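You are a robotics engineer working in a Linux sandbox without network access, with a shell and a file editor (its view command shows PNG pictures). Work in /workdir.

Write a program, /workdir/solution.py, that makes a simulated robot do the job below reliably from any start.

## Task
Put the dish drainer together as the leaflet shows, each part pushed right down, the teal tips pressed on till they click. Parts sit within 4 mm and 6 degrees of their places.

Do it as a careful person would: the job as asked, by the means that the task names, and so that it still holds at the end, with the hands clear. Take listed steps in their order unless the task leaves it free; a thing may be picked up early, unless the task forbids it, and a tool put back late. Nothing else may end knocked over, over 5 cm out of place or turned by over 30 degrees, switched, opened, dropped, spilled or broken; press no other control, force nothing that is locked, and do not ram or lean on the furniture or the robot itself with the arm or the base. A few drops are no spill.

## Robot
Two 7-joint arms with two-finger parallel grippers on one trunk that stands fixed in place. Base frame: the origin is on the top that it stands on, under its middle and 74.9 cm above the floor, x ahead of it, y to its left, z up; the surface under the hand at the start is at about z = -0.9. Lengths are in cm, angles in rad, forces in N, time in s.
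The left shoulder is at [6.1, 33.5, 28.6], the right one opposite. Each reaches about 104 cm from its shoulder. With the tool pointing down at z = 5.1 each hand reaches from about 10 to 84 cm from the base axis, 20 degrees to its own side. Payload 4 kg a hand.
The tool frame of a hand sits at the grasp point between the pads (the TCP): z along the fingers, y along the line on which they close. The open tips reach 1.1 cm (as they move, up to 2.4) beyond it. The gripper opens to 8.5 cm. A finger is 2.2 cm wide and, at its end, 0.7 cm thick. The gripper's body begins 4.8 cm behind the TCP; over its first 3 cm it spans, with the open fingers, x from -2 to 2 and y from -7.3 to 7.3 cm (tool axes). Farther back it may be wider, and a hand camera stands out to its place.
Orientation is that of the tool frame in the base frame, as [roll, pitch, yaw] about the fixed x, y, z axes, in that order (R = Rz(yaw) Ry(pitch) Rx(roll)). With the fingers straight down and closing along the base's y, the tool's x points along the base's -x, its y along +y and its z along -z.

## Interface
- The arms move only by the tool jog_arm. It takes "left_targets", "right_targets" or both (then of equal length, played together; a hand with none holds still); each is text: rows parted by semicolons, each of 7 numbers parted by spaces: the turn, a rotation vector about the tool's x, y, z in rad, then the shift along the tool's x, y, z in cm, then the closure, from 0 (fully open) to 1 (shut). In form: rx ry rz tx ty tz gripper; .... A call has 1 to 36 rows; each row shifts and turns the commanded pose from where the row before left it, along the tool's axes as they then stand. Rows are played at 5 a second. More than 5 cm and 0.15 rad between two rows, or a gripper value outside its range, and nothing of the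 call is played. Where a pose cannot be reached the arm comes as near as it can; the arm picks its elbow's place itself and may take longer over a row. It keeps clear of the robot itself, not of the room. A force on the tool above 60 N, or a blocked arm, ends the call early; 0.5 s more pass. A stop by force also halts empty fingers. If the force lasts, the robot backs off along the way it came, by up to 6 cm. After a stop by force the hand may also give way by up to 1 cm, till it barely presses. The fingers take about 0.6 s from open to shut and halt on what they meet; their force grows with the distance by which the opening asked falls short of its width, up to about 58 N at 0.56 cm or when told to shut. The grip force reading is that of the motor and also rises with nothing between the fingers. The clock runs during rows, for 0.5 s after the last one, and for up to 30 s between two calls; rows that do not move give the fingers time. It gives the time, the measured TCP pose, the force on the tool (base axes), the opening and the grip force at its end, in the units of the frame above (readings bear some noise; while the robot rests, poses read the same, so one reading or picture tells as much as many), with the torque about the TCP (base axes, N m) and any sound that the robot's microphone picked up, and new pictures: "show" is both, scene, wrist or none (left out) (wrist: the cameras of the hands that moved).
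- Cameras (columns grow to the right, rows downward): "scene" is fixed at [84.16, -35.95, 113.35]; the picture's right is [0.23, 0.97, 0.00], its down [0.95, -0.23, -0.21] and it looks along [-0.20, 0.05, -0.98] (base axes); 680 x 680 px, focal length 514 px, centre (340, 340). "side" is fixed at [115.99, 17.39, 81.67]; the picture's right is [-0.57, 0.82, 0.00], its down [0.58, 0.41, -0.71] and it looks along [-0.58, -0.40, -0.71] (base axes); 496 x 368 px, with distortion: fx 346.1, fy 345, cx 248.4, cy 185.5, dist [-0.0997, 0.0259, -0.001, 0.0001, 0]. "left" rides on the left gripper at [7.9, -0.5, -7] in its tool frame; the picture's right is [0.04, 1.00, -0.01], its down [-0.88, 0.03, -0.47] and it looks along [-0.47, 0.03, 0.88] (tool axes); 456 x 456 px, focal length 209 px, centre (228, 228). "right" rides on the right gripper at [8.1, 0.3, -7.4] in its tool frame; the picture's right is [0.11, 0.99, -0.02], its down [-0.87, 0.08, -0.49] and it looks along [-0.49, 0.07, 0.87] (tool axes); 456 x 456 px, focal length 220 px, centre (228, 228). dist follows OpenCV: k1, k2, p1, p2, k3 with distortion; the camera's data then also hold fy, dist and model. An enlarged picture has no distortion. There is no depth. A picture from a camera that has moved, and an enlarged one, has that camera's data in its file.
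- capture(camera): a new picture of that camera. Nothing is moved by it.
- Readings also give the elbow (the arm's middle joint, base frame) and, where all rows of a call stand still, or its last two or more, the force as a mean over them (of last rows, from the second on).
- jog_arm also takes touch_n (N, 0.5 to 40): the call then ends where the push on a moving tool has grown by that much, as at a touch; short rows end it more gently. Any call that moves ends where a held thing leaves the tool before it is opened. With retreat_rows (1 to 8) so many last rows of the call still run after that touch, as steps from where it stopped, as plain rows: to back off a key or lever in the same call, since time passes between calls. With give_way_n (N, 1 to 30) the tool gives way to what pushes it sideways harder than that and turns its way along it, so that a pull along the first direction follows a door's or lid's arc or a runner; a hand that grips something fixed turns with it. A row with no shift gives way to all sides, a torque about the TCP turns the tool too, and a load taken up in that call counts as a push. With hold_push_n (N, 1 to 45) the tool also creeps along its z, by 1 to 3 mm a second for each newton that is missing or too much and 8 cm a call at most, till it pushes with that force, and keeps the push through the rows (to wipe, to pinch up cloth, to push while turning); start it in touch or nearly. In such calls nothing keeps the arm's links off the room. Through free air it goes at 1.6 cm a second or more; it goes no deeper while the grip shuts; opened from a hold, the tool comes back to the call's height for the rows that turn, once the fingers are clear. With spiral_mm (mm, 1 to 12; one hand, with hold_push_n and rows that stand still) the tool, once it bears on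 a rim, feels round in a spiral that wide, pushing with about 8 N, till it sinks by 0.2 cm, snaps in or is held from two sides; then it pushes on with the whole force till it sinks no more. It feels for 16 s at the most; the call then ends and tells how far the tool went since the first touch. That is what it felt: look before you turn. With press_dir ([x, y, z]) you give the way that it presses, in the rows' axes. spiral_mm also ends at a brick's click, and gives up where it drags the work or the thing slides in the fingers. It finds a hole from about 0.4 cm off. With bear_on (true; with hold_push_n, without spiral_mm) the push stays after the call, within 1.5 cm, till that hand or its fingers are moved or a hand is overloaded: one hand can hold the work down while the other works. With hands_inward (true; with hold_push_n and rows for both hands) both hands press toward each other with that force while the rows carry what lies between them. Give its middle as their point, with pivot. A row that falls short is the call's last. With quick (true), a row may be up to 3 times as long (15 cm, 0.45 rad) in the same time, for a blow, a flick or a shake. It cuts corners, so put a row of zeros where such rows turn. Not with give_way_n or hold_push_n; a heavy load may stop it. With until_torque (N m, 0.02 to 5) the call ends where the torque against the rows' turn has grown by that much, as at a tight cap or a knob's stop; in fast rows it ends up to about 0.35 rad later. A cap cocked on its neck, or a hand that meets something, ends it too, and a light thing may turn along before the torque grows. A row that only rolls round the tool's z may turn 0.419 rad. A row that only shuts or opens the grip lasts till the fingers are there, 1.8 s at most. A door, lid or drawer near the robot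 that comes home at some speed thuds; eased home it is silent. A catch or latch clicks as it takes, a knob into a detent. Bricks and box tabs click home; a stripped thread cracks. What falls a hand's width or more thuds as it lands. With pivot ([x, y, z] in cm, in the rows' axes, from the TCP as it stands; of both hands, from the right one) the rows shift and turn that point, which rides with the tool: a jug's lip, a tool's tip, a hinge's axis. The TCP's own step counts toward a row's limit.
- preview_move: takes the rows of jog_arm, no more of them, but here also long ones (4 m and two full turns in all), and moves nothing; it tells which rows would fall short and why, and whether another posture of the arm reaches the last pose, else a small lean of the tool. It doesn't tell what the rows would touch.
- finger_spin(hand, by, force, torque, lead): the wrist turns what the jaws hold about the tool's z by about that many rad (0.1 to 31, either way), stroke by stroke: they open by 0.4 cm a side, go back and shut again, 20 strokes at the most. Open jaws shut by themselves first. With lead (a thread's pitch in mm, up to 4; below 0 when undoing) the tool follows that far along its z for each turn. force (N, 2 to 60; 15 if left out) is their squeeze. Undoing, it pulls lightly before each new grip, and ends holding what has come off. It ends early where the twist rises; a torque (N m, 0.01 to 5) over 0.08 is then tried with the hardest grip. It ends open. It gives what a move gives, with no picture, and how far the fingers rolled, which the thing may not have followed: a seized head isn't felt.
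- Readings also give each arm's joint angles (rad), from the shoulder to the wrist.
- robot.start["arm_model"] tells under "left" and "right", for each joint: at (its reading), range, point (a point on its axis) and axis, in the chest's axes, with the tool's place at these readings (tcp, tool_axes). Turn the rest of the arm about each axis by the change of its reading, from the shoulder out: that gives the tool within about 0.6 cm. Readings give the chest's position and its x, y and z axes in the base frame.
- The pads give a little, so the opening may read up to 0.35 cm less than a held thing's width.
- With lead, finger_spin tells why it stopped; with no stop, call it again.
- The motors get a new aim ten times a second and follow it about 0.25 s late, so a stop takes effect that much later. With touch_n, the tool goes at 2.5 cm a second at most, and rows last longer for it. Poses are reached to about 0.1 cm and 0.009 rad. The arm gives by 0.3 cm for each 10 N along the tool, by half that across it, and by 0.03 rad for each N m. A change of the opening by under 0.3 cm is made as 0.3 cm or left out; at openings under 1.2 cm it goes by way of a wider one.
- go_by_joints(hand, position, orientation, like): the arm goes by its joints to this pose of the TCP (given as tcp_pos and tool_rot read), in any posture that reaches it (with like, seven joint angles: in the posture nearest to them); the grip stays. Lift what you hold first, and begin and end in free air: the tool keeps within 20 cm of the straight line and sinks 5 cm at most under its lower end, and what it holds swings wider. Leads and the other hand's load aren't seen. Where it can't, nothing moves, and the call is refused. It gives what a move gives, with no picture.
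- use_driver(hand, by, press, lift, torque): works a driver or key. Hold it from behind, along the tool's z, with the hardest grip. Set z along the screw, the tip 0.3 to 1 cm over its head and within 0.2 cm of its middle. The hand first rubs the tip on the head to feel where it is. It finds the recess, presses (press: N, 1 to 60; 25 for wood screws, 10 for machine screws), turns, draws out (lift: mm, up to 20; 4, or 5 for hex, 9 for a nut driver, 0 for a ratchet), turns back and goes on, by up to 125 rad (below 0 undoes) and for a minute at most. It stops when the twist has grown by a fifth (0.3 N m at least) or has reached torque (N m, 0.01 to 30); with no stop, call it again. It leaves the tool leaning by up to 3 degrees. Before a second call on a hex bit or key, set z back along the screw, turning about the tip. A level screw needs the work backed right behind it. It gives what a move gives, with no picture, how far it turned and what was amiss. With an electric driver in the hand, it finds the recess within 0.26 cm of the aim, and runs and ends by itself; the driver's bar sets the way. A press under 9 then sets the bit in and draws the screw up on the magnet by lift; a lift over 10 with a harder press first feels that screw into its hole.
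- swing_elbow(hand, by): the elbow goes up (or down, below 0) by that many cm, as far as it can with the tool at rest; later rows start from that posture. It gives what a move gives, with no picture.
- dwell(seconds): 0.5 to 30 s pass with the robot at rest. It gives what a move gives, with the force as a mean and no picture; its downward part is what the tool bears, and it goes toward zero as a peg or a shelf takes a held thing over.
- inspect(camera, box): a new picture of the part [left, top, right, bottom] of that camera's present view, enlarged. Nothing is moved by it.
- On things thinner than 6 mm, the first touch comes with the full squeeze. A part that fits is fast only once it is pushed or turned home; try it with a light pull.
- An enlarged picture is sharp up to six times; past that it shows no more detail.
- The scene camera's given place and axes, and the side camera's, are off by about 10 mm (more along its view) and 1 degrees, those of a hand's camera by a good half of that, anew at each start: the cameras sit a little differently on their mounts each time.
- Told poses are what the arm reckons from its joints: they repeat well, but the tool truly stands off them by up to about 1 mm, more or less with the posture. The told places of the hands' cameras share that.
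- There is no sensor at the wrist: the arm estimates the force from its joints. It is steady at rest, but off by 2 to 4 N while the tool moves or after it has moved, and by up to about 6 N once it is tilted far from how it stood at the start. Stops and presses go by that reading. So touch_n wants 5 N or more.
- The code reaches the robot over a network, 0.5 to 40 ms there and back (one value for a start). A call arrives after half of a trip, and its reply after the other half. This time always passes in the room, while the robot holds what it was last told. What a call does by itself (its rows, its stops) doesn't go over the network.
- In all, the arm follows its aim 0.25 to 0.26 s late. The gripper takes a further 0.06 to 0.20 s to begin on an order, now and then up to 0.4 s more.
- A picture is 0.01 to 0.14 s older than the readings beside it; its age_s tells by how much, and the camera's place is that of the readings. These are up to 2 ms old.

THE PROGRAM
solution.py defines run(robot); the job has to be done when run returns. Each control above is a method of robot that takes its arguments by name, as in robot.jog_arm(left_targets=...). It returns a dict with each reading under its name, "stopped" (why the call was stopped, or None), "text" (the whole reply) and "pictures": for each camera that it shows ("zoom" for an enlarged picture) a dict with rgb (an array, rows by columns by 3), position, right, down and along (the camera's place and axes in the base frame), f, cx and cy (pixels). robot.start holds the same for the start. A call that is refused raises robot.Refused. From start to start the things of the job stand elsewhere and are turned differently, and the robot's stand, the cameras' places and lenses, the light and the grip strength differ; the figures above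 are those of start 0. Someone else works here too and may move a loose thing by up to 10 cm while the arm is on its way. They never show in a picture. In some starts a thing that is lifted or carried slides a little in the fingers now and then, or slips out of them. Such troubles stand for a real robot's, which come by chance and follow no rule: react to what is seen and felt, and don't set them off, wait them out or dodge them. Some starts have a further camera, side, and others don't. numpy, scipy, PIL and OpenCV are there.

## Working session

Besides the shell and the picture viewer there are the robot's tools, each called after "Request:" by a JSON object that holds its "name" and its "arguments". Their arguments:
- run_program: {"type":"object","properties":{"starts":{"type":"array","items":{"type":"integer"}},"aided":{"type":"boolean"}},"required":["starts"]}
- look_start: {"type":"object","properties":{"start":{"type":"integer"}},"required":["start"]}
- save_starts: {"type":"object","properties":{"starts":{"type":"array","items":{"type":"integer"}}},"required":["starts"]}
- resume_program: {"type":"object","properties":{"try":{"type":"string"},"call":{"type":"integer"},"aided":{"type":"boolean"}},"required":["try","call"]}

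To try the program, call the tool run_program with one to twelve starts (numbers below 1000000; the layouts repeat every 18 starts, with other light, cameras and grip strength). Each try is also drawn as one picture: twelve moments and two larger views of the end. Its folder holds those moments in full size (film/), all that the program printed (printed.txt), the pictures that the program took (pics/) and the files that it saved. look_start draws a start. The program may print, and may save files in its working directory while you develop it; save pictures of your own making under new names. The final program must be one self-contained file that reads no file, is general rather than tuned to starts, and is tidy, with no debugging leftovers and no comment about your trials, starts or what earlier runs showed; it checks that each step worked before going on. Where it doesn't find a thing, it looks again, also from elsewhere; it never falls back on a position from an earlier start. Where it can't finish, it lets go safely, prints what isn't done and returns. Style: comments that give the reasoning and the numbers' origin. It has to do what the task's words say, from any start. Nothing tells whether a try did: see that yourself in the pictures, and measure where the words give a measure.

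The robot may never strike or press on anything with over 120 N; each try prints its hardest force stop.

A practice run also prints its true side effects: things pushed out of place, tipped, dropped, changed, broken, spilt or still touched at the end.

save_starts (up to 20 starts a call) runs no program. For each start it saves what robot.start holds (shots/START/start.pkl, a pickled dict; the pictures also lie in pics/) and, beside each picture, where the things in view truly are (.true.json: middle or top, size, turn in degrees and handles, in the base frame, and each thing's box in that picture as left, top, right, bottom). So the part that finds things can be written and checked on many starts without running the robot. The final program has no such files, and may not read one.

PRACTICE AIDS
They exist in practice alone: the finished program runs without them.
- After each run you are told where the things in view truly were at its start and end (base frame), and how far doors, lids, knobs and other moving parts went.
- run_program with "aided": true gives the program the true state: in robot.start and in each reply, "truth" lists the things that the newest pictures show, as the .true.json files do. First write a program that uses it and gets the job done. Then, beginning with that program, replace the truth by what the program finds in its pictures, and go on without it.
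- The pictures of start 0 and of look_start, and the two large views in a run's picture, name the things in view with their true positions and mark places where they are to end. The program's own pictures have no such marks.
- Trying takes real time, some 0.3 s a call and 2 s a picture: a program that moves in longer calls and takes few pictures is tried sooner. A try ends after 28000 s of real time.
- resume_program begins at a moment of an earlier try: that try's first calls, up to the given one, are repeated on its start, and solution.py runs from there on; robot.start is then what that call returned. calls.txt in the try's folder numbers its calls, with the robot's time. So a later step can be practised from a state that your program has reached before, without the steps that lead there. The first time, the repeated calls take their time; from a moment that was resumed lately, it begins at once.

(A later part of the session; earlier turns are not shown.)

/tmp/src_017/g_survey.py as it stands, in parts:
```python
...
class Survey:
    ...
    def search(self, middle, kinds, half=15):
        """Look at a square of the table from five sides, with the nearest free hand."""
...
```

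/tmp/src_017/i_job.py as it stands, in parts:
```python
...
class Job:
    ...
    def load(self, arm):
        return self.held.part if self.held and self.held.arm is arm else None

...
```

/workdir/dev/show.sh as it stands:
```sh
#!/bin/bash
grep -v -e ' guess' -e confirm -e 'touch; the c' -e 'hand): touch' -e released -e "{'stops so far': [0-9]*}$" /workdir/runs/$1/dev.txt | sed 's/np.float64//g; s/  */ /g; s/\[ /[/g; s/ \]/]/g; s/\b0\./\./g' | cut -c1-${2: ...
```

```bash
cd /workdir && cat dev/ev.sh && grep -n "=== PLAN 1[2-5]\|TROUBLE" runs/018_start19/dev.txt | cut -c1-170 | head -20; grep -n "=== PLAN 1[2-5]\|TROUBLE\|TAMP" runs/018_start35/dev.txt | cut -c1-170 | head -24
```

```text
#!/bin/bash
# events of a run from time $2 to $3, without the routine lines
bash /workdir/dev/show.sh $1 400 | awk -v a=${2:-0} -v b=${3:-1e9} '$1>=a && $1<=b' | grep -v -e ' lock ' -e ' CAL' -e ' push ' -e ' sight ' -e 'pre-grasp \(1\|\.[6-9]\)' -e '> jog_arm.* touch' -e 'CHECK \(1\|\.[6-9]\)' -e ' fallen ' -e 'missing {}' -e 'practice drop' -e thud -e go_by -e SWING | sed -E 's/(\.[0-9][0-9])[0-9]+/\1/g; s/([0-9][0-9]\.[0-9])[0-9]/\1/g; s/black |teal //g' | cut -c1-${W:-130}
145: 462.1 #385 TROUBLE the divider is no longer where it was
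210: 684.4 #578 === PLAN 12 tip right cost 1.4 at [49.597 21.749 -0.297] lean 0.16 0.16 open 3.3 [0.    0.    2.143]
237: 760.5 #637 === PLAN 12 tip right cost 1.5 at [ 55.002 -21.851   9.416] lean 0.01 0.01 open 3.3 [0.    0.    2.343]
254: 796.3 #675 === PLAN 13 tip left cost 1.4 at [56.34  27.088 -0.301] lean 0.16 0.16 open 3.3 [0.    0.    2.143]
272: 869.8 #722 TROUBLE the tip does not stand in its place
326:1118.6 #953 === PLAN 13 tip left cost 1.7 at [53.774 25.127 -0.325] lean 0.16 0.14 open 3.3 [0.    0.    2.143]
337:1157.7 #977 TROUBLE the left arm did not reach its goal
348:1200.7 #1007 TROUBLE the tip does not stand in its place
361:1224.9 #1034 === PLAN 13 tip left cost 1.5 at [60.44  30.711 -0.316] lean 0.16 0.16 open 3.3 [0.    0.    2.143]
377:1296.8 #1072 === PLAN 14 tip right cost 13.2 at [ 33.111 -18.351   2.883] lean 0.68 0.63 open 3.3 [0.    0.    1.843]
382:1330.2 #1086 TROUBLE the fingers missed the tip
428:1485.6 #1218 === PLAN 14 tip right cost 0.9 at [ 73.978 -19.546   0.048] lean 0.16 0.16 open 3.3 [0.    0.    2.143]
437:1555.4 #1264 === PLAN 14 tip right cost 4.5 at [ 35.368 -52.095   0.218] lean 0.63 0.94 open 3.3 [0.643 0.    1.986]
471:1665.2 #1332 TROUBLE no tip was found that can be taken
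479:1729.7 #1363 TROUBLE no tip was found that can be taken
487:1792.5 #1394 TROUBLE no tip was found that can be taken
495:1855.6 #1425 TROUBLE no tip was found that can be taken
503:1918.5 #1456 TROUBLE no tip was found that can be taken
511:1983.8 #1488 TROUBLE no tip was found that can be taken
519:2049.0 #1519 TROUBLE no tip was found that can be taken
209: 635.8 #546 === PLAN 12 tip right cost 2.0 at [56.036 24.56   0.092] lean 0.31 0.31 open 3.3 [0.    0.    2.142]
225: 692.2 #585 TROUBLE the tip does not stand in its place
241: 717.4 #612 === PLAN 12 tip left cost 2.1 at [59.374 26.693  0.096] lean 0.31 0.32 open 3.3 [0.    0.    2.142]
245: 757.0 #619 TROUBLE the tip is no longer where it was
249: 779.9 #648 === PLAN 12 tip left cost 2.1 at [63.71  25.685  0.078] lean 0.31 0.32 open 3.3 [0.    0.    2.142]
266: 831.2 #685 === PLAN 13 tip left cost 1.5 at [56.468 31.368 -0.031] lean 0.16 0.16 open 3.3 [0.    0.    2.142]
282: 876.9 #721 === TAMP 13 tip right
285: 895.7 #730 TROUBLE the tip does not stand in its place
353:1201.3 #1010 === PLAN 13 tip left cost 1.6 at [70.584 29.539  0.052] lean 0.16 0.15 open 3.3 [0.    0.    2.142]
364:1243.9 #1034 TROUBLE the left arm did not reach its goal
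378:1288.7 #1066 TROUBLE the tip does not stand in its place
397:1335.3 #1094 === PLAN 13 tip right cost 12.3 at [ 37.532 -18.919   3.124] lean 0.47 0.45 open 3.3 [0.    0.    1.842]
402:1374.2 #1107 TROUBLE the fingers missed the tip
453:1553.4 #1240 === PLAN 13 tip right cost 3.0 at [78.192 -3.972  0.334] lean 0.52 0.00 open 3.3 [0.626 0.    1.968]
462:1639.8 #1287 === PLAN 13 tip right cost 4.1 at [ 38.244 -46.456   0.615] lean 0.63 0.96 open 3.3 [0.    0.    2.142]
481:1693.8 #1327 TROUBLE the tip does not stand in its place
506:1774.7 #1358 TROUBLE no tip was found that can be taken
520:1868.1 #1390 TROUBLE no tip was found that can be taken
534:1960.5 #1421 TROUBLE no tip was found that can be taken
548:2053.9 #1453 TROUBLE no tip was found that can be taken
562:2146.3 #1484 TROUBLE no tip was found that can be taken
```

```bash
cd /workdir && sed -n 210,272p runs/018_start19/dev.txt | sed -E 's/(\.[0-9][0-9])[0-9]+/\1/g; s/  +/ /g' | cut -c1-190
```

```text
 684.4 #578 === PLAN 12 tip right cost 1.4 at [49.59 21.74 -0.29] lean 0.16 0.16 open 3.3 [0. 0. 2.14]
 699.9 #582 pre-grasp 1.0 79 [ 0.00 0.16 -0. ] [-0. -0. 0.]
 704.5 #586 pre-grasp 1.0 83 [ 0.01 0.00 -0.00] [-0. -0. 0.]
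 708.9 #589 gripped 1.68 of 1.69 [1.8, 1.3, -0.2] [0.01 0.06 0.03]
 717.0 #592 lookout 0 [44.64 -0.31 32. ]
 720.7 #597 sight 2 1.68 peg 0.89/179 base 0.89/419 tip 1.00/33 [-0.06 -0. 0.13] [-0. 0.00 0. ]
 722.5 #600 sight 2 1.68 peg 0.92/167 base 0.90/452 tip 1.00/33 [-0.01 0.01 0.02] [-0. 0.00 -0. ]
 725.8 #602 > jog_arm {'touch_n': 9.0} stopped in row 7 (right hand): touch; the {}
 727.2 #603 > jog_arm {'touch_n': 9.0} stopped in row 4 (right hand): touch; the {}
 727.2 #603 touch 0.76 [0.18 0.01 0.76] [1.7, -0.6, 4.1]
 728.7 #604 push 12 [-0.07 -0.11 0.62] [3.6, 0.8, 11.1] 1.68
 730.2 #605 push 20 [-0.06 -0.10 0.28] [1.2, 1.4, 17.4] 1.68
 731.7 #606 push 20 [-0.09 -0.06 -0.04] [1.2, 1.7, 17.7] 1.68
 733.2 #607 push 20 [-0.04 -0.11 -0.23] [1.9, 1.2, 18.7] 1.68
 739.6 #616 CHECK 0.56 165 [-0.07 -0.05 0.28] tilt 0.00 tip base [49.66 -9.29 -0.97]
 739.6 #616 === TAMP 12 tip right
 741.9 #621 CHECK 0.62 173 [-0.08 -0.08 0.52] tilt 0.00 tip base [49.68 -9.31 -0.87 ]
 745.8 #623 > jog_arm {'touch_n': 9.0} stopped in row 6 (right hand): touch; the {}
 747.1 #624 > jog_arm {'touch_n': 9.0} stopped in row 4 (right hand): touch; the {}
 747.1 #624 touch 0.60 [0.05 0.01 0.60] [0.3, -0.4, 1.8]
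 748.6 #625 push 12 [-0.13 -0.01 0.55] [0.8, -1.1, 10.7] 0.0
 750.2 #626 push 20 [-0.17 -0.01 0.50] [1.1, -1.0, 19.6] 0.0
 751.7 #627 push 26 [-0.15 0.00 0.49] [0.9, -0.4, 26.7] 0.0
 753.2 #628 push 31 [-0.18 0.00 0.48] [0.6, 0.2, 30.3] 0.0
 754.8 #629 push 37 [-0.16 0.03 0.47] [1.4, -0.9, 37.1] 0.0
 756.3 #630 push 44 [-0.21 0.02 0.46] [0.8, -0.7, 43.1] 0.0
 760.5 #637 CHECK 0.58 171 [-0.06 -0.08 0.39] tilt 0.01 tip base [49.68 -9.29 -0.91]
 760.5 #637 === PLAN 12 tip right cost 1.5 at [ 55.00 -21.85 9.41] lean 0.01 0.01 open 3.3 [0. 0. 2.34]
 763.1 #639 pre-grasp 0.58 89 [-0.01 0.01 0. ] [-0. 0. 0.]
 766.0 #642 pre-grasp 0.57 87 [ 0.00 -0.00 0. ] [-0. 0.00 0. ]
 770.5 #645 gripped 1.68 of 1.69 [1.8, -0.4, 3.6] [0.03 0.04 0.00]
 774.0 #652 sight 2 1.68 peg 0.95/203 base 0.87/452 tip 1.00/34 [-0.03 0.02 -0.16] [-0.00 0.22 0.00]
 776.1 #655 sight 2 1.68 peg 0.94/209 base 0.86/486 tip 1.00/40 [-0.06 0.03 0.05] [-0.07 0.11 0.00]
 777.9 #658 sight 2 1.68 peg 0.95/207 base 0.86/512 tip 1.00/42 [ 0.01 -0.05 -0.02] [-0.00 0.00 0.00]
 781.1 #660 > jog_arm {'touch_n': 9.0} stopped in row 7 (right hand): touch; the {}
 782.5 #661 > jog_arm {'touch_n': 9.0} stopped in row 4 (right hand): touch; the {}
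 782.5 #661 touch 0.71 [0.12 0.00 0.71] [2.9, 0.5, 3.5]
 784.0 #662 push 12 [-0.02 0.01 0.60] [3.8, 0.0, 11.4] 1.68
 785.5 #663 push 20 [-0.14 -0.02 0.39] [3.5, -0.2, 19.3] 1.68
 787.0 #664 push 26 [-0.20 -0.01 -0.07] [2.9, -0.8, 25.0] 1.63
 788.5 #665 push 26 [-0.15 -0.00 -0.14] [2.6, -0.5, 26.1] 1.63
 790.0 #666 > jog_arm {'hold_push_n': 31, 'press_dir': [0.34, 0.08, 0.93]} {'heard': 'snap'}
 790.0 #666 push 31 [-0.28 0.04 -0.89] [1.0, 0.2, 28.5] 1.63
 796.3 #675 CHECK 0.94 167 [ 0.03 -0.03 0.10] tilt 0.08 tip base [49.69 -9.37 -0.85]
 796.3 #675 === PLAN 13 tip left cost 1.4 at [56.34 27.08 -0.30] lean 0.16 0.16 open 3.3 [0. 0. 2.14]
 806.7 #677 lookout 1 [ 41.63 -40.73 32. ]
 813.0 #680 pre-grasp 1.0 86 [ 0.07 -0.00 -0. ] [-0. 0. -0.]
 817.6 #684 pre-grasp 1.0 86 [ 0.00 0.02 -0.00] [ 0. 0. -0.]
 823.5 #687 gripped 1.68 of 1.69 [-0.2, -0.4, 2.6] [-0.09 -0.06 0.00]
 830.6 #694 sight 2 1.68 peg 0.99/189 base 0.86/486 tip 1.00/46 [-0.04 0. 0.11] [-0.00 0.01 0. ]
 832.6 #697 sight 2 1.68 peg 0.99/181 base 0.84/474 tip 0.98/50 [-0.03 0. 0.02] [-0.00 -0. 0. ]
 835.9 #699 > jog_arm {'touch_n': 9.0} stopped in row 7 (left hand): touch; the c {}
 837.4 #700 > jog_arm {'touch_n': 9.0} stopped in row 5 (left hand): touch; the c {}
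 837.4 #700 touch 0.76 [ 0.13 -0.02 0.76] [-1.8, -1.0, 3.9]
 838.9 #701 push 12 [-0.07 0.11 0.62] [-1.0, -1.3, 11.6] 1.68
 840.4 #702 push 20 [-0.12 0.13 0.56] [-1.7, -2.9, 18.2] 1.68
 841.9 #703 push 26 [-0.05 0.14 0.34] [-0.9, -1.8, 25.7] 1.73
 843.4 #704 push 31 [-0.30 0.41 -1.58] [-0.4, -1.9, 19.4] 1.61
 849.9 #713 CHECK 0.62 159 [ 0.18 -0.01 0.26 ] tilt 0.01 tip base [49.68 -9.40 -0.89]
 849.9 #713 === TAMP 13 tip right
 862.5 #716 lookout 1 [38.16 2.54 32. ]
 869.8 #722 CHECK 0.49 175 [ 0.06 -0.10 0.48] tilt 0.03 tip base [49.71 -9.33 -0.84]
 869.8 #722 TROUBLE the tip does not stand in its place
```

```bash
cd /workdir && sed -n '209,225p;249,285p' runs/018_start35/dev.txt | sed -E 's/(\.[0-9][0-9])[0-9]+/\1/g; s/  +/ /g' | cut -c1-190
```

```text
 635.8 #546 === PLAN 12 tip right cost 2.0 at [56.03 24.56 0.09] lean 0.31 0.31 open 3.3 [0. 0. 2.14]
 653.0 #551 pre-grasp 1.0 79 [-0.15 0.08 0. ] [ 0. -0. 0.]
 657.9 #555 pre-grasp 1.0 80 [-0.00 -0. 0. ] [ 0. -0. 0.]
 662.2 #558 gripped 1.71 of 1.74 [-0.5, -0.3, 2.2] [ 0.07 0.04 -0.01]
 669.8 #561 lookout 0 [55.69 12.13 32. ]
 673.1 #566 sight 2 1.71 peg 0.97/119 base 0.94/417 tip 1.00/34 [-0.08 0.03 0.12] [-0.01 0.02 -0.00]
 675.2 #569 sight 2 1.71 peg 0.99/114 base 0.95/442 tip 1.00/34 [-0.02 0. 0.04] [-0.00 0.00 -0. ]
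 678.4 #571 > jog_arm {'touch_n': 9.0} stopped in row 7 (right hand): touch; the {}
 679.7 #572 > jog_arm {'touch_n': 9.0} stopped in row 4 (right hand): touch; the {}
 679.7 #572 touch 0.72 [0.10 0.08 0.72] [-1.6, 1.4, 3.1]
 681.2 #573 push 12 [-0.01 -0.02 0.63] [0.6, 2.1, 11.2] 1.71
 682.7 #574 push 20 [-0.14 -0.03 0.37] [-1.3, 2.2, 18.8] 1.71
 684.2 #575 push 20 [-0.11 0.01 0.14] [-1.8, 2.1, 18.5] 1.71
 685.7 #576 push 26 [-0.15 -0.08 -0.83] [-0.4, 1.6, 19.3] 1.71
 688.5 #578 > jog_arm {} {'heard': 'thud'}
 692.2 #585 CHECK 0.30 151 [ 0.04 -0.15 0.78] tilt 0.01 tip base [53.59 -4.61 -0.55]
 692.2 #585 TROUBLE the tip does not stand in its place
 779.9 #648 === PLAN 12 tip left cost 2.1 at [63.71 25.68 0.07] lean 0.31 0.32 open 3.3 [0. 0. 2.14]
 786.7 #649 lookout 1 [ 40.20 -36.78 32. ]
 792.9 #652 pre-grasp 1.0 80 [-0.01 0.10 -0. ] [-0. 0. -0.]
 797.8 #655 pre-grasp 1.0 83 [-0.01 -0.00 -0. ] [-0. 0.00 -0. ]
 802.1 #658 gripped 1.71 of 1.74 [-1.2, -1.2, 2.9] [-0.00 0.01 0.08]
 809.9 #665 sight 2 1.71 peg 0.96/171 base 0.87/462 tip 1.00/33 [-0.13 -0.03 0.11] [0. 0. 0.]
 812.0 #668 sight 2 1.71 peg 0.96/157 base 0.84/467 tip 1.00/33 [0.01 0.06 0.05] [ 0.00 0.00 -0.00]
 815.2 #670 > jog_arm {'touch_n': 9.0} stopped in row 7 (left hand): touch; the c {}
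 816.8 #671 > jog_arm {'touch_n': 9.0} stopped in row 5 (left hand): touch; the c {}
 816.8 #671 touch 0.73 [ 0.04 -0.09 0.72] [-0.3, -1.5, 6.6]
 818.3 #672 push 12 [-0.14 0.11 0.71] [0.5, -2.0, 10.6] 1.71
 819.8 #673 push 20 [-0.21 0.11 0.50] [0.5, -0.6, 17.9] 1.71
 821.3 #674 push 26 [-0.24 0.09 0.02] [-1.1, 0.3, 23.8] 1.71
 822.8 #675 push 26 [-0.23 0.08 0.01] [-0.4, 0.1, 25.8] 1.71
 824.3 #676 > jog_arm {'hold_push_n': 31, 'press_dir': [-0.28, -0.00, 0.95]} {'heard': 'snap'}
 824.3 #676 push 31 [-0.33 0.15 -1.09] [0.0, -1.1, 21.0] 1.68
 831.2 #685 CHECK 1.00 162 [ 0.04 0.07 -0.02] tilt 0.05 tip base [53.74 -4.67 -0.59]
 831.2 #685 === PLAN 13 tip left cost 1.5 at [56.46 31.36 -0.03] lean 0.16 0.16 open 3.3 [0. 0. 2.14]
 837.6 #687 pre-grasp 1.0 67 [-0.03 -0.00 0. ] [-0. -0. 0.]
 842.4 #690 pre-grasp 0.97 72 [-0.02 0.01 0.00] [ 0. -0. 0.]
 846.6 #693 gripped 1.71 of 1.74 [0.6, -1.5, 3.5] [0.00 0.09 0.01]
 854.2 #700 sight 2 1.71 peg 0.98/185 base 0.80/568 tip 1.00/35 [-0.04 0.02 0.02] [0.00 0.00 0. ]
 856.4 #703 sight 2 1.71 peg 0.96/177 base 0.85/507 tip 1.00/32 [ 0.06 0.01 -0.02] [ 0.00 -0.00 0. ]
 859.6 #705 > jog_arm {'touch_n': 9.0} stopped in row 6 (left hand): touch; the c {}
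 861.2 #706 > jog_arm {'touch_n': 9.0} stopped in row 5 (left hand): touch; the c {}
 861.2 #706 touch 0.79 [ 0.14 -0.09 0.78] [-1.6, -1.2, 6.1]
 862.7 #707 push 12 [-0.02 0.02 0.79] [-0.6, -0.2, 11.1] 1.71
 864.2 #708 push 20 [-0.08 0.04 0.47] [-1.5, -1.0, 17.3] 1.68
 865.7 #709 push 20 [-0.14 0.06 0.29] [-1.5, -1.3, 18.7] 1.68
 867.2 #710 push 26 [-0.18 0.06 -0.06] [-0.2, -1.0, 24.5] 1.68
 868.7 #711 push 26 [-0.18 0.06 -0.10] [-0.6, -0.5, 25.7] 1.68
 870.2 #712 push 31 [-0.20 0.11 -0.58] [-1.0, -0.4, 28.8] 1.68
 876.9 #721 CHECK 0.68 164 [-0.21 0.02 0.39] tilt 0.05 tip base [53.71 -4.72 -0.53]
 876.9 #721 === TAMP 13 tip right
 888.1 #724 lookout 1 [41.98 7.41 32. ]
 895.7 #730 CHECK 0.49 170 [-0.11 -0.03 0.46] tilt 0.02 tip base [53.57 -4.62 -0.50]
 895.7 #730 TROUBLE the tip does not stand in its place
```

```bash
cd /workdir && sed -n '1,30p;120,275p' src/f_robot.py
```

```text
# --------------------------------------------------------------------------
# The robot: arms, paths and cameras.
# --------------------------------------------------------------------------

WIDE = 8.5              # the gripper's full opening
UPPER_ARM, FOREARM, WRIST_TO_TCP = 42.1, 31.4, 30.95    # from the arm model
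ARM_FOLD, ARM_REACH = 27.0, 71.0    # shoulder to wrist, 2.5 cm short of what the elbow allows
JOINT_STIFFNESS = np.array([860.0] * 4 + [370.0] * 3)   # N m / rad, from how the tool gives under a push
AXIAL_GIVE = 0.03       # cm / N along the tool, as stated for the robot
TOUCH = 9.0             # N; the force reading is off by up to 4 N either way in motion
ROW_SHIFT, ROW_TURN, ROWS_A_CALL = 4.5, 0.14, 36    # a little under jog_arm's limits


class Trouble(Exception):
    """A step did not go as planned."""


class OutOfReach(Trouble):
    """An arm fell short of a pose in its present posture."""


def pointing_down(place, yaw, lean=0.0, roll=0.0):
    """A tool pose with the camera toward yaw; lean swings the finger tips to the camera's side."""
    return pose(place, (0, 0, yaw)) @ turned(x=np.pi) @ turned(y=lean) @ turned(x=roll)


def upright(tool, height):
    return pointing_down((*tool[:2, 3], height), yaw_of(tool))
        return length(spoke) * length(line[:2]) - spoke[2]

    def postures(self, path, joints=None):
        """The joint angles along a path; like the controller, by the least joint motion."""
        joints, out = self.joints if joints is None else joints, []
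        for goal in path:
            for _ in range(3):
                tool, slope = self.slope(joints)
                miss = np.r_[(goal[:3, 3] - tool[:3, 3]) / 100, turn_of(goal @ inverse(tool))]
                joints = joints + slope.T @ np.linalg.solve(slope @ slope.T + 1e-5 * np.eye(6), miss)
            out.append(joints)
        return np.array(out)

    def skeleton(self, joints):
        """Points along the arm, from the shoulder to the finger tips and out to the camera."""
        tool, points, _ = self.chain(joints)
        corners = [points[1], points[3], points[5], tool[:3, 3], apply(tool, [7, 0, -10])]
        return np.concatenate([np.linspace(a, b, 7) for a, b in zip(corners, corners[1:])])

    def path(self, goals, start=None, pace=ROW_SHIFT):
        """Poses one row apart through the goals. Yaw turns the way round that the last joint allows."""
        poses, here = [], self.aim if start is None else start
        for goal in goals:
            spin = (self.twist(goal) + self.bearing(goal[:3, 3])) - (self.twist(here) + self.bearing(here[:3, 3]))
            if abs(wrap(spin)) < 0.2:
                spin = wrap(spin)
            rest = turn_of(inverse(here) @ turned(z=-spin) @ goal)
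            shift = goal[:3, 3] - here[:3, 3]
            count = int(np.ceil(max(length(shift) / pace, (abs(spin) + length(rest)) / ROW_TURN, 1e-6)))
            poses += [pose(here[:3, 3] + share * shift, (turned(z=share * spin) @ here @ turned(*share * rest))[:3, :3])
                      for share in np.arange(1, count + 1) / count]
            here = goal
        return poses

    # ---- Motion

    def play(self, poses, **options):
        """Command the poses, one a row. Returns why that was stopped, or None."""
        steps = [inverse(a) @ b for a, b in zip([self.aim] + poses, poses)]
        rows = [" ".join(f"{v:.5f}" for v in (*turn_of(step), *step[:3, 3], 1 - self.asked_opening / WIDE))
                for step in steps]
        self.aim = poses[-1]
        for first in range(0, len(rows), ROWS_A_CALL):
            targets = {f"{self.side}_targets": "; ".join(rows[first:first + ROWS_A_CALL])}
            stopped = self.rig.call("jog_arm", **targets, **options)["stopped"]
            if stopped:
                self.aim, self.readings_in_aim = self.tool, 0
                return stopped
        return None

    def move(self, *goals, opening=None, pace=ROW_SHIFT, rest=0):
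        """Go through free air by the goals, then rest for some rows."""
        if opening is not None:
            self.asked_opening = float(np.clip(opening, 0, WIDE))
        poses = self.path(goals or [self.aim], pace=pace)
        poses += poses[-1:] * rest
        while poses:
            # Left to itself the elbow drifts sideways and down on long turns, so these are broken to raise it.
            count = next((i for i, joints in enumerate(self.postures(poses)) if i > 5 and self.sag(joints) > 7), len(poses))
            stopped, poses = self.play(poses[:count]), poses[count:]
            miss = inverse(self.aim) @ self.tool
            self.readings_in_aim = 1 if length(miss[:3, 3]) > 0.25 else min(self.readings_in_aim + 1, 6)
            self.aim = self.aim @ pose(miss[:3, 3] / self.readings_in_aim, turn_of(miss) / self.readings_in_aim)
            if stopped:
                raise Trouble(f"the {self.side} arm {stopped}")
            if length(miss[:3, 3]) > 1.5 or length(turn_of(miss)) > 0.06:
                self.aim, self.readings_in_aim = self.tool, 1
                raise OutOfReach(f"the {self.side} arm did not reach its goal")
            if count > 5 and self.sag(self.joints) > 4:
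                D("  SWING", self.side, "%.1f" % self.sag(self.joints), self.joints)
                self.rig.call("swing_elbow", hand=self.side, by=self.sag(self.joints))
                D("  swung", "%.1f" % self.sag(self.joints), self.joints, (self.tool - self.aim)[:3, 3])

    def settle(self, goal):
        """After a stop the commanded pose is unknown: read it off, then go to the goal from there."""
        for _ in range(0 if self.readings_in_aim else 2):
            self.move(goal)

    def lower(self, goal, way=UP, pace=0.5):
        """Come down a line to a goal or to a touch. Returns by how much the tool stays short.

        Friction in the joints can pass for a touch, so only a second stop at the same spot counts.
        """
        short = np.inf
        while stopped := self.play(self.path([goal], pace=pace), touch_n=TOUCH):
            if "blocked" in stopped:
                raise Trouble(f"the {self.side} arm {stopped}")
            last, short = short, (self.tool - goal)[:3, 3] @ way
            self.aim = pose(short * way) @ goal     # a stop leaves the commanded pose on its line
            if short > last - 0.15 or short < 0.1:
                return min(short, last)
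        return (self.tool - goal)[:3, 3] @ way

    def bear(self, force):
        """Push straight down with a force for about a second; 0 eases off.

        The joints give like springs, so a plain push would also shove the work sideways by a
        third of the force. The aim is shifted and turned by just what they will give.
        """
        tool, slope = self.slope(self.joints)
        shift, turn = (slope @ (slope[2] / JOINT_STIFFNESS)).reshape(2, 3)
        shift = (100 * shift + AXIAL_GIVE * tool[2, 2] * tool[:3, 2]) * [1, 1, 0]
        # The push closes about half of its gap in each row, and the rows keep step with it.
        changes = (self.push - force) * np.array([0.4, 0.7, 0.9, 1, 1])
        poses = [pose(self.aim[:3, 3] + by * shift, (turned(*by * turn) @ self.aim)[:3, :3]) for by in changes]
        stopped = self.play(poses, hold_push_n=max(force, 1), press_dir=(-self.aim[2, :3]).tolist())
        self.push = 0 if stopped else force
        self.aim, self.readings_in_aim = raised(self.aim, self.tool[2, 3] - self.aim[2, 3]), 0

    def travel(self, goal, height, **settings):
        """Go up to a height if below it, across with the hand upright, and down to the goal."""
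        over = [self.within_reach(upright(end, height)) for end in (self.aim, goal) if end[2, 3] < height - 0.5]
        try:
            self.move(*over, goal, rest=1, **settings)
        except OutOfReach:      # a joint has wound up; going by the joints may sink by 5 cm
            if self.aim[2, 3] < height - 0.5:
                self.unwind(self.within_reach(upright(self.aim, height + 5)))
            self.unwind(self.within_reach(upright(goal, max(height + 5, goal[2, 3]))))
            self.move(goal, rest=1)

    def grip(self, opening):
        self.asked_opening = float(np.clip(opening, 0, WIDE))
        self.play([self.aim] * 2)

    def unwind(self, tool):
        """Go to a pose by the joints, ending with the elbow up and the wrist untwisted."""
        reply = self.rig.call("go_by_joints", hand=self.side, position=tool[:3, 3].tolist(),
                              orientation=Rotation.from_matrix(tool[:3, :3]).as_euler("xyz").tolist(),
                              like=self.upright_posture(tool).tolist())
        self.aim, self.readings_in_aim = self.tool, 1
        if reply["stopped"]:
            raise Trouble(f"the {self.side} arm stopped: {reply['stopped']}")

    # ---- Looking

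    def looking_at(self, target, eye, yaw):
        """The tool pose that puts the camera at eye and has the target clear of the fingers."""
        bracket = self.rig.scene.brackets[self.side]
        way = apply(turned(z=-yaw), unit(np.asarray(target) - eye))
        # The camera itself looks 0.5 rad toward the fingers; the free part of its picture is
        # centred 0.2 rad short of that. Sideways its wide angle covers half of the slant.
        lean = np.clip(np.arctan2(way[0], -way[2]) + 0.3, -0.55, 0.75)
        tool = pointing_down((0, 0, 0), yaw, lean, 0.5 * np.arcsin(way[1]))
        return pose(eye - apply(tool, bracket[:3, 3])) @ tool


class Rig:
    """The robot with its latest readings."""

    def __init__(self, robot, scene):
        self.robot, self.scene, self.state = robot, scene, dict(robot.start)
        chest = pose(self.state["chest position"])
        self.arms = {side: Arm(self, side, robot.start["arm_model"][side], chest) for side in ("left", "right")}
        self.lenses = {side: View(robot.start["pictures"][side], side, scene.mounts, None, None) for side in self.arms}
        self.last_views = {}
        self.clicks = 0     # how many the microphone has picked up
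```

```bash
cd /workdir && cat > dev/tips.py <<'E'
# one line for each press on a tip
import sys,glob,re
for d in sorted(sum((glob.glob('/workdir/runs/'+a) for a in sys.argv[1:]),[])):
    out=[];cur=None
    for l in open(d+'/dev.txt'):
        w=l.split()
        if '=== PLAN' in l or '=== TAMP' in l:
            cur=None
            if w[5]=='tip':
                m=re.search(r'lean \S+ (\S+)',l); cur=[('T' if 'TAMP' in l else '')+w[6][0]+(m[1][1:] if m else '')]; out.append(cur)
        elif cur is not None:
            m=re.search(r' (push (\d+)|touch \S+) \[([^\]]*)\]',l)
            if m:
                v=[float(x) for x in m[3].split()]
                cur.append(('%s:'%m[2] if m[2] else '')+'%d'%round(v[2]*100))
            if "'snap'" in l or 'click' in l: cur.append('*')
            m=re.search(r'CHECK (\S+) \d+ \[([^\]]*)\] tilt (\S+)',l)
            if m and float(m[1])<.85: cur.append('C%s'%m[1][1:])
    print(d.split('start')[1],' | '.join(' '.join(c).replace('* ','*') for c in out if len(c)>1))
E
python3 dev/tips.py '016*' '017*' '018*' | cut -c1-420
```

```text
18 r.00 64 12:62 20:40 *26:16 | r.00 59 12:57 *20:21 | r.16 85 12:82 20:71 *26:29 | r.16 65 12:64 *20:26 C.75
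24 l.00 82 12:69 20:50 26:-1 26:-9 31:-106 | Tr 44 12:42 20:35 26:28 *31:-17 | l.00 81 12:63 20:38 26:-44 26:-123 | Tr 40 12:35 20:30 26:21 *31:-17 | l.00 77 12:70 20:45 26:-1 26:-15 31:-111 C.75 | Tr C.80 41 12:34 20:27 26:17 *31:-25 | l.00 76 12:64 20:44 26:3 26:-21 31:-95 | Tr 37 12:32 20:25 26:18 *31:-23 C.60
29 r.31 84 12:80 20:75 26:-24 26:-344 C.26 | r.31 82 12:79 20:71 26:37 26:36 *31:-11 C.31 | r.02 183 12:179 20:177 26:175 31:174 C.69 | Tr C.72 120 12:119 20:118 26:115 31:113 37:101 44:56 44:49 C.66 | l.31 68 12:64 20:40 26:32 31:26 | Tr 30 12:25 *20:-4
30 r.31 *-3 | r.31 49 12:39 *20:-5 | l.16 *3 | l.00 47 12:41 *20:-5 C.52
31 r.31 66 12:65 20:66 26:65 31:63 C.26 | r.16 *21 | l.31 *1 | l.16 *3
32 l.00 40 *12:8 | l.00 *10 | l.00 *-1 | l.00 51 12:45 *20:4 C.69
34 l.00 70 12:64 20:52 26:43 31:38 | Tl 34 12:32 20:30 26:27 31:23 *37:-20 | l.31 76 12:64 20:56 26:40 31:34 | Tl 41 12:34 20:31 26:23 31:17 *37:-21 | l.00 64 12:58 20:50 26:17 *26:-1 | l.00 74 12:64 20:50 26:41 *31:0 C.65
44 r.31 *6 | r.31 78 12:49 *12:12 | r.16 *1 | l.31 *-2 C.60
47 r.31 89 12:69 20:47 *26:10 | l.31 51 12:51 *20:1 | l.00 53 12:50 20:38 *26:-3 | l.00 52 12:47 *20:0 C.79
49 r.31 64 12:57 20:40 26:29 *31:-18 | r.31 73 12:70 20:43 20:40 26:36 *31:-17 | l.16 48 12:42 *20:-8 | l.31 73 12:57 20:35 *26:-4 C.74
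19 r.16 76 12:62 20:28 20:-5 20:-24 C.56 | Tr C.62 60 12:55 20:50 26:49 31:48 37:47 44:46 C.58 | r.01 71 12:60 20:39 26:-8 26:-15 *31:-90 | l.16 76 12:62 20:56 26:34 31:-159 C.62 | Tr C.49 | l.14 -215 12:-307 C.21 | l.16 48 12:47 *20:-1 | r.94 70 12:60 20:50 26:6 26:-4 31:-142 | Tr 42 12:39 20:33 26:23 *31:-21
20 l.00 *1 | l.00 42 12:37 *20:-1 | l.00 47 12:42 *20:-1 | l.31 42 12:38 *20:4 C.64
21 l.31 49 12:48 *20:-1 | l.16 65 12:45 20:25 *26:-58 | l.00 77 12:60 20:47 26:-50 | Tl 35 12:31 20:28 *26:-17 | l.00 66 12:62 20:45 26:-44 | Tl 33 12:30 20:26 *26:-15 C.73
22 r.16 44 12:34 *20:-8 | r.31 *14 | l.16 47 12:42 *20:-1 | l.00 44 12:23 *20:3 C.64
23 l.00 72 12:69 20:57 26:41 31:34 | Tr 40 12:38 20:37 26:32 31:29 *37:-10 | l.00 76 12:72 20:56 26:44 31:36 | Tr 37 12:32 20:31 26:29 31:29 *37:-12 | l.00 79 12:65 20:59 26:47 31:42 | Tr 35 12:33 20:32 26:30 31:26 *37:-17 | l.00 74 12:64 20:49 26:42 31:34 | Tl 36 12:34 20:30 26:30 *31:-14 C.52
25 r.00 76 12:70 20:52 26:40 *31:-1 | r.00 80 12:66 20:44 26:37 *31:0 | l.02 67 12:53 *20:13 | l.00 78 12:49 12:48 20:36 *26:0 C.54
27 l.00 *5 | l.00 *10 | l.00 *-10 | l.00 *6 C.59
28 l.16 53 12:53 *20:0 | l.00 48 12:44 *20:-2 | l.00 156 12:157 20:155 26:151 31:150 | l.32 *2
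33 r.00 74 12:66 20:44 26:12 26:-16 26:-48 | Tr 51 12:49 20:47 26:41 *31:2 | l.00 63 12:61 20:47 26:12 *26:-36 | l.00 66 12:62 20:46 26:13 26:7 31:-22 | Tr 39 12:35 20:32 *26:-10 | l.00 57 12:55 20:48 *26:-8 C.43
35 r.31 72 12:63 20:37 20:14 26:-84 C.30 | l.32 73 12:72 20:51 26:3 26:2 *31:-109 | l.16 79 12:80 20:48 20:30 26:-6 26:-10 31:-58 C.68 | Tr C.49 | l.15 -94 12:-104 20:-110 26:-392 C.18 | r.96 82 12:79 20:29 20:14 26:-73 C.17
```

```bash
cd /workdir && cat dev/hooks.py && cat dev/calls.py && python3 - <<'E'
import pickle
L=pickle.load(open('/workdir/runs/018_start35/log.pkl','rb'))
print(type(L), list(L)[:5] if isinstance(L,dict) else len(L))
E
```

```text
# ---- DEV HOOKS
import pickle, time, os
np.set_printoptions(precision=3,suppress=True,linewidth=200)
_views=[]; _calls=[]; _t0=time.time(); _rig=[]
_out=open('dev.txt','w')
def D(*a):
    print('%6.1f'%(_rig[0].state['t'] if _rig else 0),'#%d'%len(_calls),*a,file=_out,flush=True)
_look=Rig.look
def _look2(self,camera,*a,**k):
    vs=_look(self,camera,*a,**k)
    for i,v in enumerate(vs):
        v.n=len(_views)
        _views.append(dict(camera=camera,tools=v.tools,robot=vars(v.robot),station=v.station,t=self.state['t'],call=len(_calls)-len(vs)+i+1,mounts=dict(self.scene.mounts),scale=self.scene.scale,
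            things=[(t.kind,t.frame.copy(),t.hand,t.place is not None) for t in self.scene.things],truth=self.state.get('truth')))
    return vs
Rig.look=_look2
_call=Rig.call
def _call2(self,name,**k):
    if not _rig: _rig.append(self)
    t=time.time(); r=_call(self,name,**k)
    _calls.append((name,k,{a:b for a,b in r.items() if a not in('pictures',)},time.time()-t))
    ex={a:b for a,b in r.items() if a not in self.robot.start and a not in('taken','truth') and 'mean force' not in a and 'joints allow' not in a and 'stopped in' not in a and a!='stops so far' and 'hardest' not in a}
    if name!='inspect' and (r['stopped'] or ex): D('   >',name,{a:b for a,b in k.items() if 'targets' not in a},(r['stopped'] or '')[:90].replace('the force on the tool changed by as much as was asked','touch'),ex)
    return r
Rig.call=_call2
_run=run
def run(robot):
    try: _run(robot)
    finally:
        pickle.dump((_views,_calls),open('log.pkl','wb'))
        D('real %.0f s; calls %.0f s of which pictures %.0f s (%d)'%(time.time()-_t0,sum(c[3] for c in _calls),sum(c[3] for c in _calls if c[0]=='inspect'),len(_views)))
# drop practice: only when aided
_rng=np.random.default_rng(); _drop={}
_carry=Job.carry
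def _carry2(self,arm,tool):
    if self.load(arm) and _drop.pop('now',0):
        self.lift(arm)
        path=[arm.within_reach(self.planner.lifted(s,self.load(arm))) for s in arm.path([raised(tool,(arm.aim-tool)[2,3])],pace=3)]
        k=int(_rng.uniform(0,.85)*len(path))
        if k: arm.move(*path[:k],pace=3.5)
        arm.move(*path[k:k+2],pace=2,opening=self.held.grasp.width+1.5); arm.move(rest=3); arm.grip(0)
        raise Trouble('practice drop')
    _carry(self,arm,tool)
Job.carry=_carry2
_fill=Job.fill
def _fill2(self,place):
    if 'truth' not in self.rig.robot.start: return _fill(self,place)
    if place.part or place.on and not place.on.part or getattr(place,'tried',0): return
    place.tried=1; _drop['now']=_rng.uniform()<DROP_P.get(place.kind,1)
    try: _fill(self,place)
    except Trouble as t:
        D('FAILED',t)
        if self.holding(): self.put_aside()
Job.fill=_fill2
_recount=Survey.recount
def _recount2(self,spot):
    _recount(self,spot)
    if 'truth' in self.rig.robot.start:
        T=self.rig.call('capture',camera='scene').get('truth') or []
        D('  TRUTH',[(t['name'],t['centre'],t['tilt'],t['yaw']) for t in (T['things'] if isinstance(T,dict) else T) if t.get('tilt',0)>6])
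        for k in KIT:
            if self.missing(k): D('LOST',k); KIT[k]-=self.missing(k)
Survey.recount=_recount2
_choose=Job.choose
def _choose2(self,place,parts):
    if 'truth' in self.rig.robot.start and (not parts or getattr(place,'none',0)>=2): self.doubt=None; raise Trouble('skipped')
    try: return _choose(self,place,parts)
    except Trouble: place.none=getattr(place,'none',0)+1; raise
Job.choose=_choose2
_over=Job.look_over
Job.look_over=lambda self: _over(self) if all(p.part for p in self.places) else None
DROP_P={'low hoop':.15,'tall hoop':.15}
import sys,pickle,glob,numpy as np
np.set_printoptions(precision=2,suppress=True,linewidth=200)
_,C=pickle.load(open(glob.glob('/workdir/runs/'+sys.argv[1])[0]+'/log.pkl','rb'))
for i in range(int(sys.argv[2]),int(sys.argv[3])+1):
    n,k,r,_=C[i-1]
    if n in('inspect','capture'): continue
    s=k.get('hand') or ('left' if 'left_targets' in k else 'right')
    print('#%d'%i,n[:4],s[0],len(k.get(s+'_targets','').split(';')),np.round(r[s+'_tcp_pos'],1),np.array(r[s+'_tool_rot']),'j',np.array(r[s+'_joint angles']),'w',r[s+'_gripper_width'],(r['stopped'] or '')[:40],*[str(v)[:260] for a,v in r.items() if 'reach' in a or a=='heard'])
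<class 'tuple'> 2
```

```bash
cd /workdir && cat > dev/drift.py <<'E'
# sideways drift (in the hand's level axes) while pressing tips
import sys,glob,re,pickle,numpy as np
from scipy.spatial.transform import Rotation as R
rows=[]
for d in sorted(sum((glob.glob('/workdir/runs/'+a) for a in sys.argv[1:]),[])):
    _,C=pickle.load(open(d+'/log.pkl','rb')); cur=None; out=[]
    for l in open(d+'/dev.txt'):
        w=l.split()
        if '=== PLAN' in l or '=== TAMP' in l: cur=w[5]=='tip' and 'PLAN' in l
        m=cur and re.search(r' (push (\d+)|touch \S+) \[([^\]]*)\]',l)
        if m:
            n,k,r,_=C[int(w[1][1:])-1]; s='left' if 'left_targets' in k else 'right'
            T=R.from_euler('xyz',r[s+'_tool_rot']).as_matrix(); x=T[:,0]*[1,1,0]; x/=np.linalg.norm(x); y=np.cross([0,0,1],x)
            v=np.array([float(q) for q in m[3].split()])
            if not m[2]: out.append(['%s %s%+.2f'%(d.split('start')[1],s[0],T[:,2]@x)]); T0=T
            v=v+2.14*(T-T0)[:,2]
            out[-1].append('%s(%d,%d|%d)'%(m[2] or '',*(round(100*q) for q in(v@x,v@y,v[2]))))
    rows+=[o for o in out if len(o)>4]
for o in sorted(rows,key=lambda o:float(o[0].split()[1][1:])): print(' '.join(o))
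E
python3 dev/drift.py '016*' '017*' '018*' | cut -c1-150
```

```text
49 l-0.36 (4,-15|73) 12(-2,15|56) 20(2,15|34) 26(8,7|-5)
19 r-0.34 (7,10|71) 12(-3,-2|60) 20(-8,-14|39) 26(-12,-18|-8) 26(-10,-13|-15) 31(-24,-22|-89)
19 l-0.22 (2,-13|76) 12(11,15|62) 20(10,20|56) 26(13,14|34) 31(31,50|-159)
33 l-0.07 (-1,-19|66) 12(-1,5|62) 20(-4,7|46) 26(-2,21|13) 26(-8,8|7) 31(-1,9|-22)
35 l-0.05 (9,-6|-94) 12(-5,17|-104) 20(-1,21|-110) 26(8,53|-392)
25 l-0.04 (1,-16|78) 12(0,1|49) 12(5,2|48) 20(7,13|36) 26(10,4|0)
18 r-0.03 (9,4|64) 12(-11,-18|62) 20(-16,-24|40) 26(-9,-22|16)
29 r-0.03 (-2,22|183) 12(0,11|179) 20(2,9|177) 26(3,8|175) 31(1,7|174)
25 r-0.03 (9,11|76) 12(10,-2|70) 20(1,-7|52) 26(4,-4|40) 31(9,-4|-1)
24 l-0.02 (-4,-17|77) 12(6,11|70) 20(6,18|45) 26(3,17|-1) 26(0,14|-15) 31(11,33|-111)
34 l-0.02 (-5,-10|70) 12(-1,7|64) 20(-4,9|52) 26(1,18|43) 31(1,21|38)
34 l-0.02 (9,-7|64) 12(2,9|58) 20(3,3|50) 26(4,18|17) 26(-1,10|-1)
47 l-0.02 (9,-15|53) 12(3,0|50) 20(3,14|38) 26(11,15|-3)
33 l-0.02 (3,-7|63) 12(1,9|61) 20(1,9|47) 26(3,21|12) 26(7,25|-36)
24 l-0.01 (1,-6|82) 12(-2,4|69) 20(4,10|50) 26(3,15|-1) 26(3,12|-9) 31(5,26|-106)
24 l-0.01 (-8,-11|76) 12(0,16|64) 20(4,26|44) 26(3,21|3) 26(-1,21|-21) 31(5,23|-95)
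25 r-0.01 (3,12|80) 12(-7,-4|66) 20(-5,-15|44) 26(-10,-12|37) 31(1,-10|0)
33 l-0.01 (1,-16|57) 12(1,4|55) 20(3,7|48) 26(1,19|-8)
24 l-0.00 (-6,-17|81) 12(-1,-2|63) 20(-6,7|38) 26(3,25|-44) 26(-3,18|-123)
34 l-0.00 (3,-10|74) 12(-5,6|64) 20(-7,14|50) 26(-10,18|41) 31(-1,13|0)
33 r+0.00 (-1,3|74) 12(-5,-12|66) 20(0,-14|44) 26(-4,-13|13) 26(1,-12|-16) 26(-1,-13|-48)
21 l+0.01 (4,-13|77) 12(6,3|60) 20(5,11|47) 26(6,19|-50)
21 l+0.01 (6,-13|66) 12(0,7|62) 20(-4,18|45) 26(-8,31|-44)
23 l+0.01 (1,-12|72) 12(3,1|69) 20(-1,12|57) 26(3,11|41) 31(6,14|34)
23 l+0.01 (4,-6|76) 12(3,8|72) 20(-1,16|56) 26(-3,14|44) 31(-5,18|36)
23 l+0.01 (3,-4|79) 12(0,2|65) 20(-2,5|59) 26(0,5|47) 31(0,9|42)
23 l+0.01 (1,-3|74) 12(4,14|64) 20(1,19|49) 26(-1,18|42) 31(1,22|34)
18 r+0.14 (4,12|85) 12(-3,-2|82) 20(-4,-8|71) 26(-7,-15|29)
21 l+0.16 (3,-8|65) 12(2,9|45) 20(3,13|25) 26(-2,28|-58)
35 l+0.17 (10,-14|79) 12(-4,4|80) 20(-9,9|47) 20(-14,12|29) 26(-17,15|-7) 26(-18,15|-11) 31(-18,19|-59)
19 r+0.20 (11,15|76) 12(4,-15|62) 20(3,-14|28) 20(-2,-14|-5) 20(5,-14|-24)
29 r+0.29 (1,-3|84) 12(2,-10|80) 20(7,-9|75) 26(5,-23|-25) 26(15,-67|-345)
35 l+0.31 (1,-10|73) 12(-12,18|71) 20(-18,21|50) 26(-22,21|2) 26(-22,20|1) 31(-30,30|-111)
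29 l+0.33 (11,-5|68) 12(-2,10|64) 20(-2,16|39) 26(-5,7|31) 31(1,8|25)
49 r+0.33 (-1,5|73) 12(5,-5|70) 20(3,-16|43) 20(4,-16|40) 26(5,-19|36) 31(7,-34|-17)
34 l+0.35 (7,-12|76) 12(7,11|65) 20(10,14|56) 26(13,11|41) 31(12,5|34)
47 r+0.35 (4,10|89) 12(2,-12|69) 20(1,-12|47) 26(-5,-6|10)
49 r+0.35 (16,7|64) 12(8,-4|57) 20(7,-12|39) 26(3,-17|29) 31(2,-29|-18)
35 r+0.35 (-1,13|72) 12(1,-3|63) 20(-5,-15|37) 20(-8,-10|14) 26(-2,-19|-84)
29 r+0.36 (7,8|82) 12(5,-2|79) 20(4,-10|71) 26(4,-13|37) 26(2,-8|36) 31(0,-15|-11)
28 l+0.57 (-1,-7|156) 12(9,4|157) 20(11,1|156) 26(20,2|152) 31(26,4|151)
31 r+0.65 (2,-18|66) 12(2,-21|65) 20(6,-25|65) 26(11,-24|65) 31(15,-24|63)
19 r+0.83 (10,5|70) 12(-13,-8|58) 20(-14,-6|49) 26(-20,-12|3) 26(-19,-16|-5) 31(-42,-17|-145)
35 r+0.85 (9,5|82) 12(0,-3|78) 20(-19,-3|27) 20(-14,-8|12) 26(-25,-13|-76)
```

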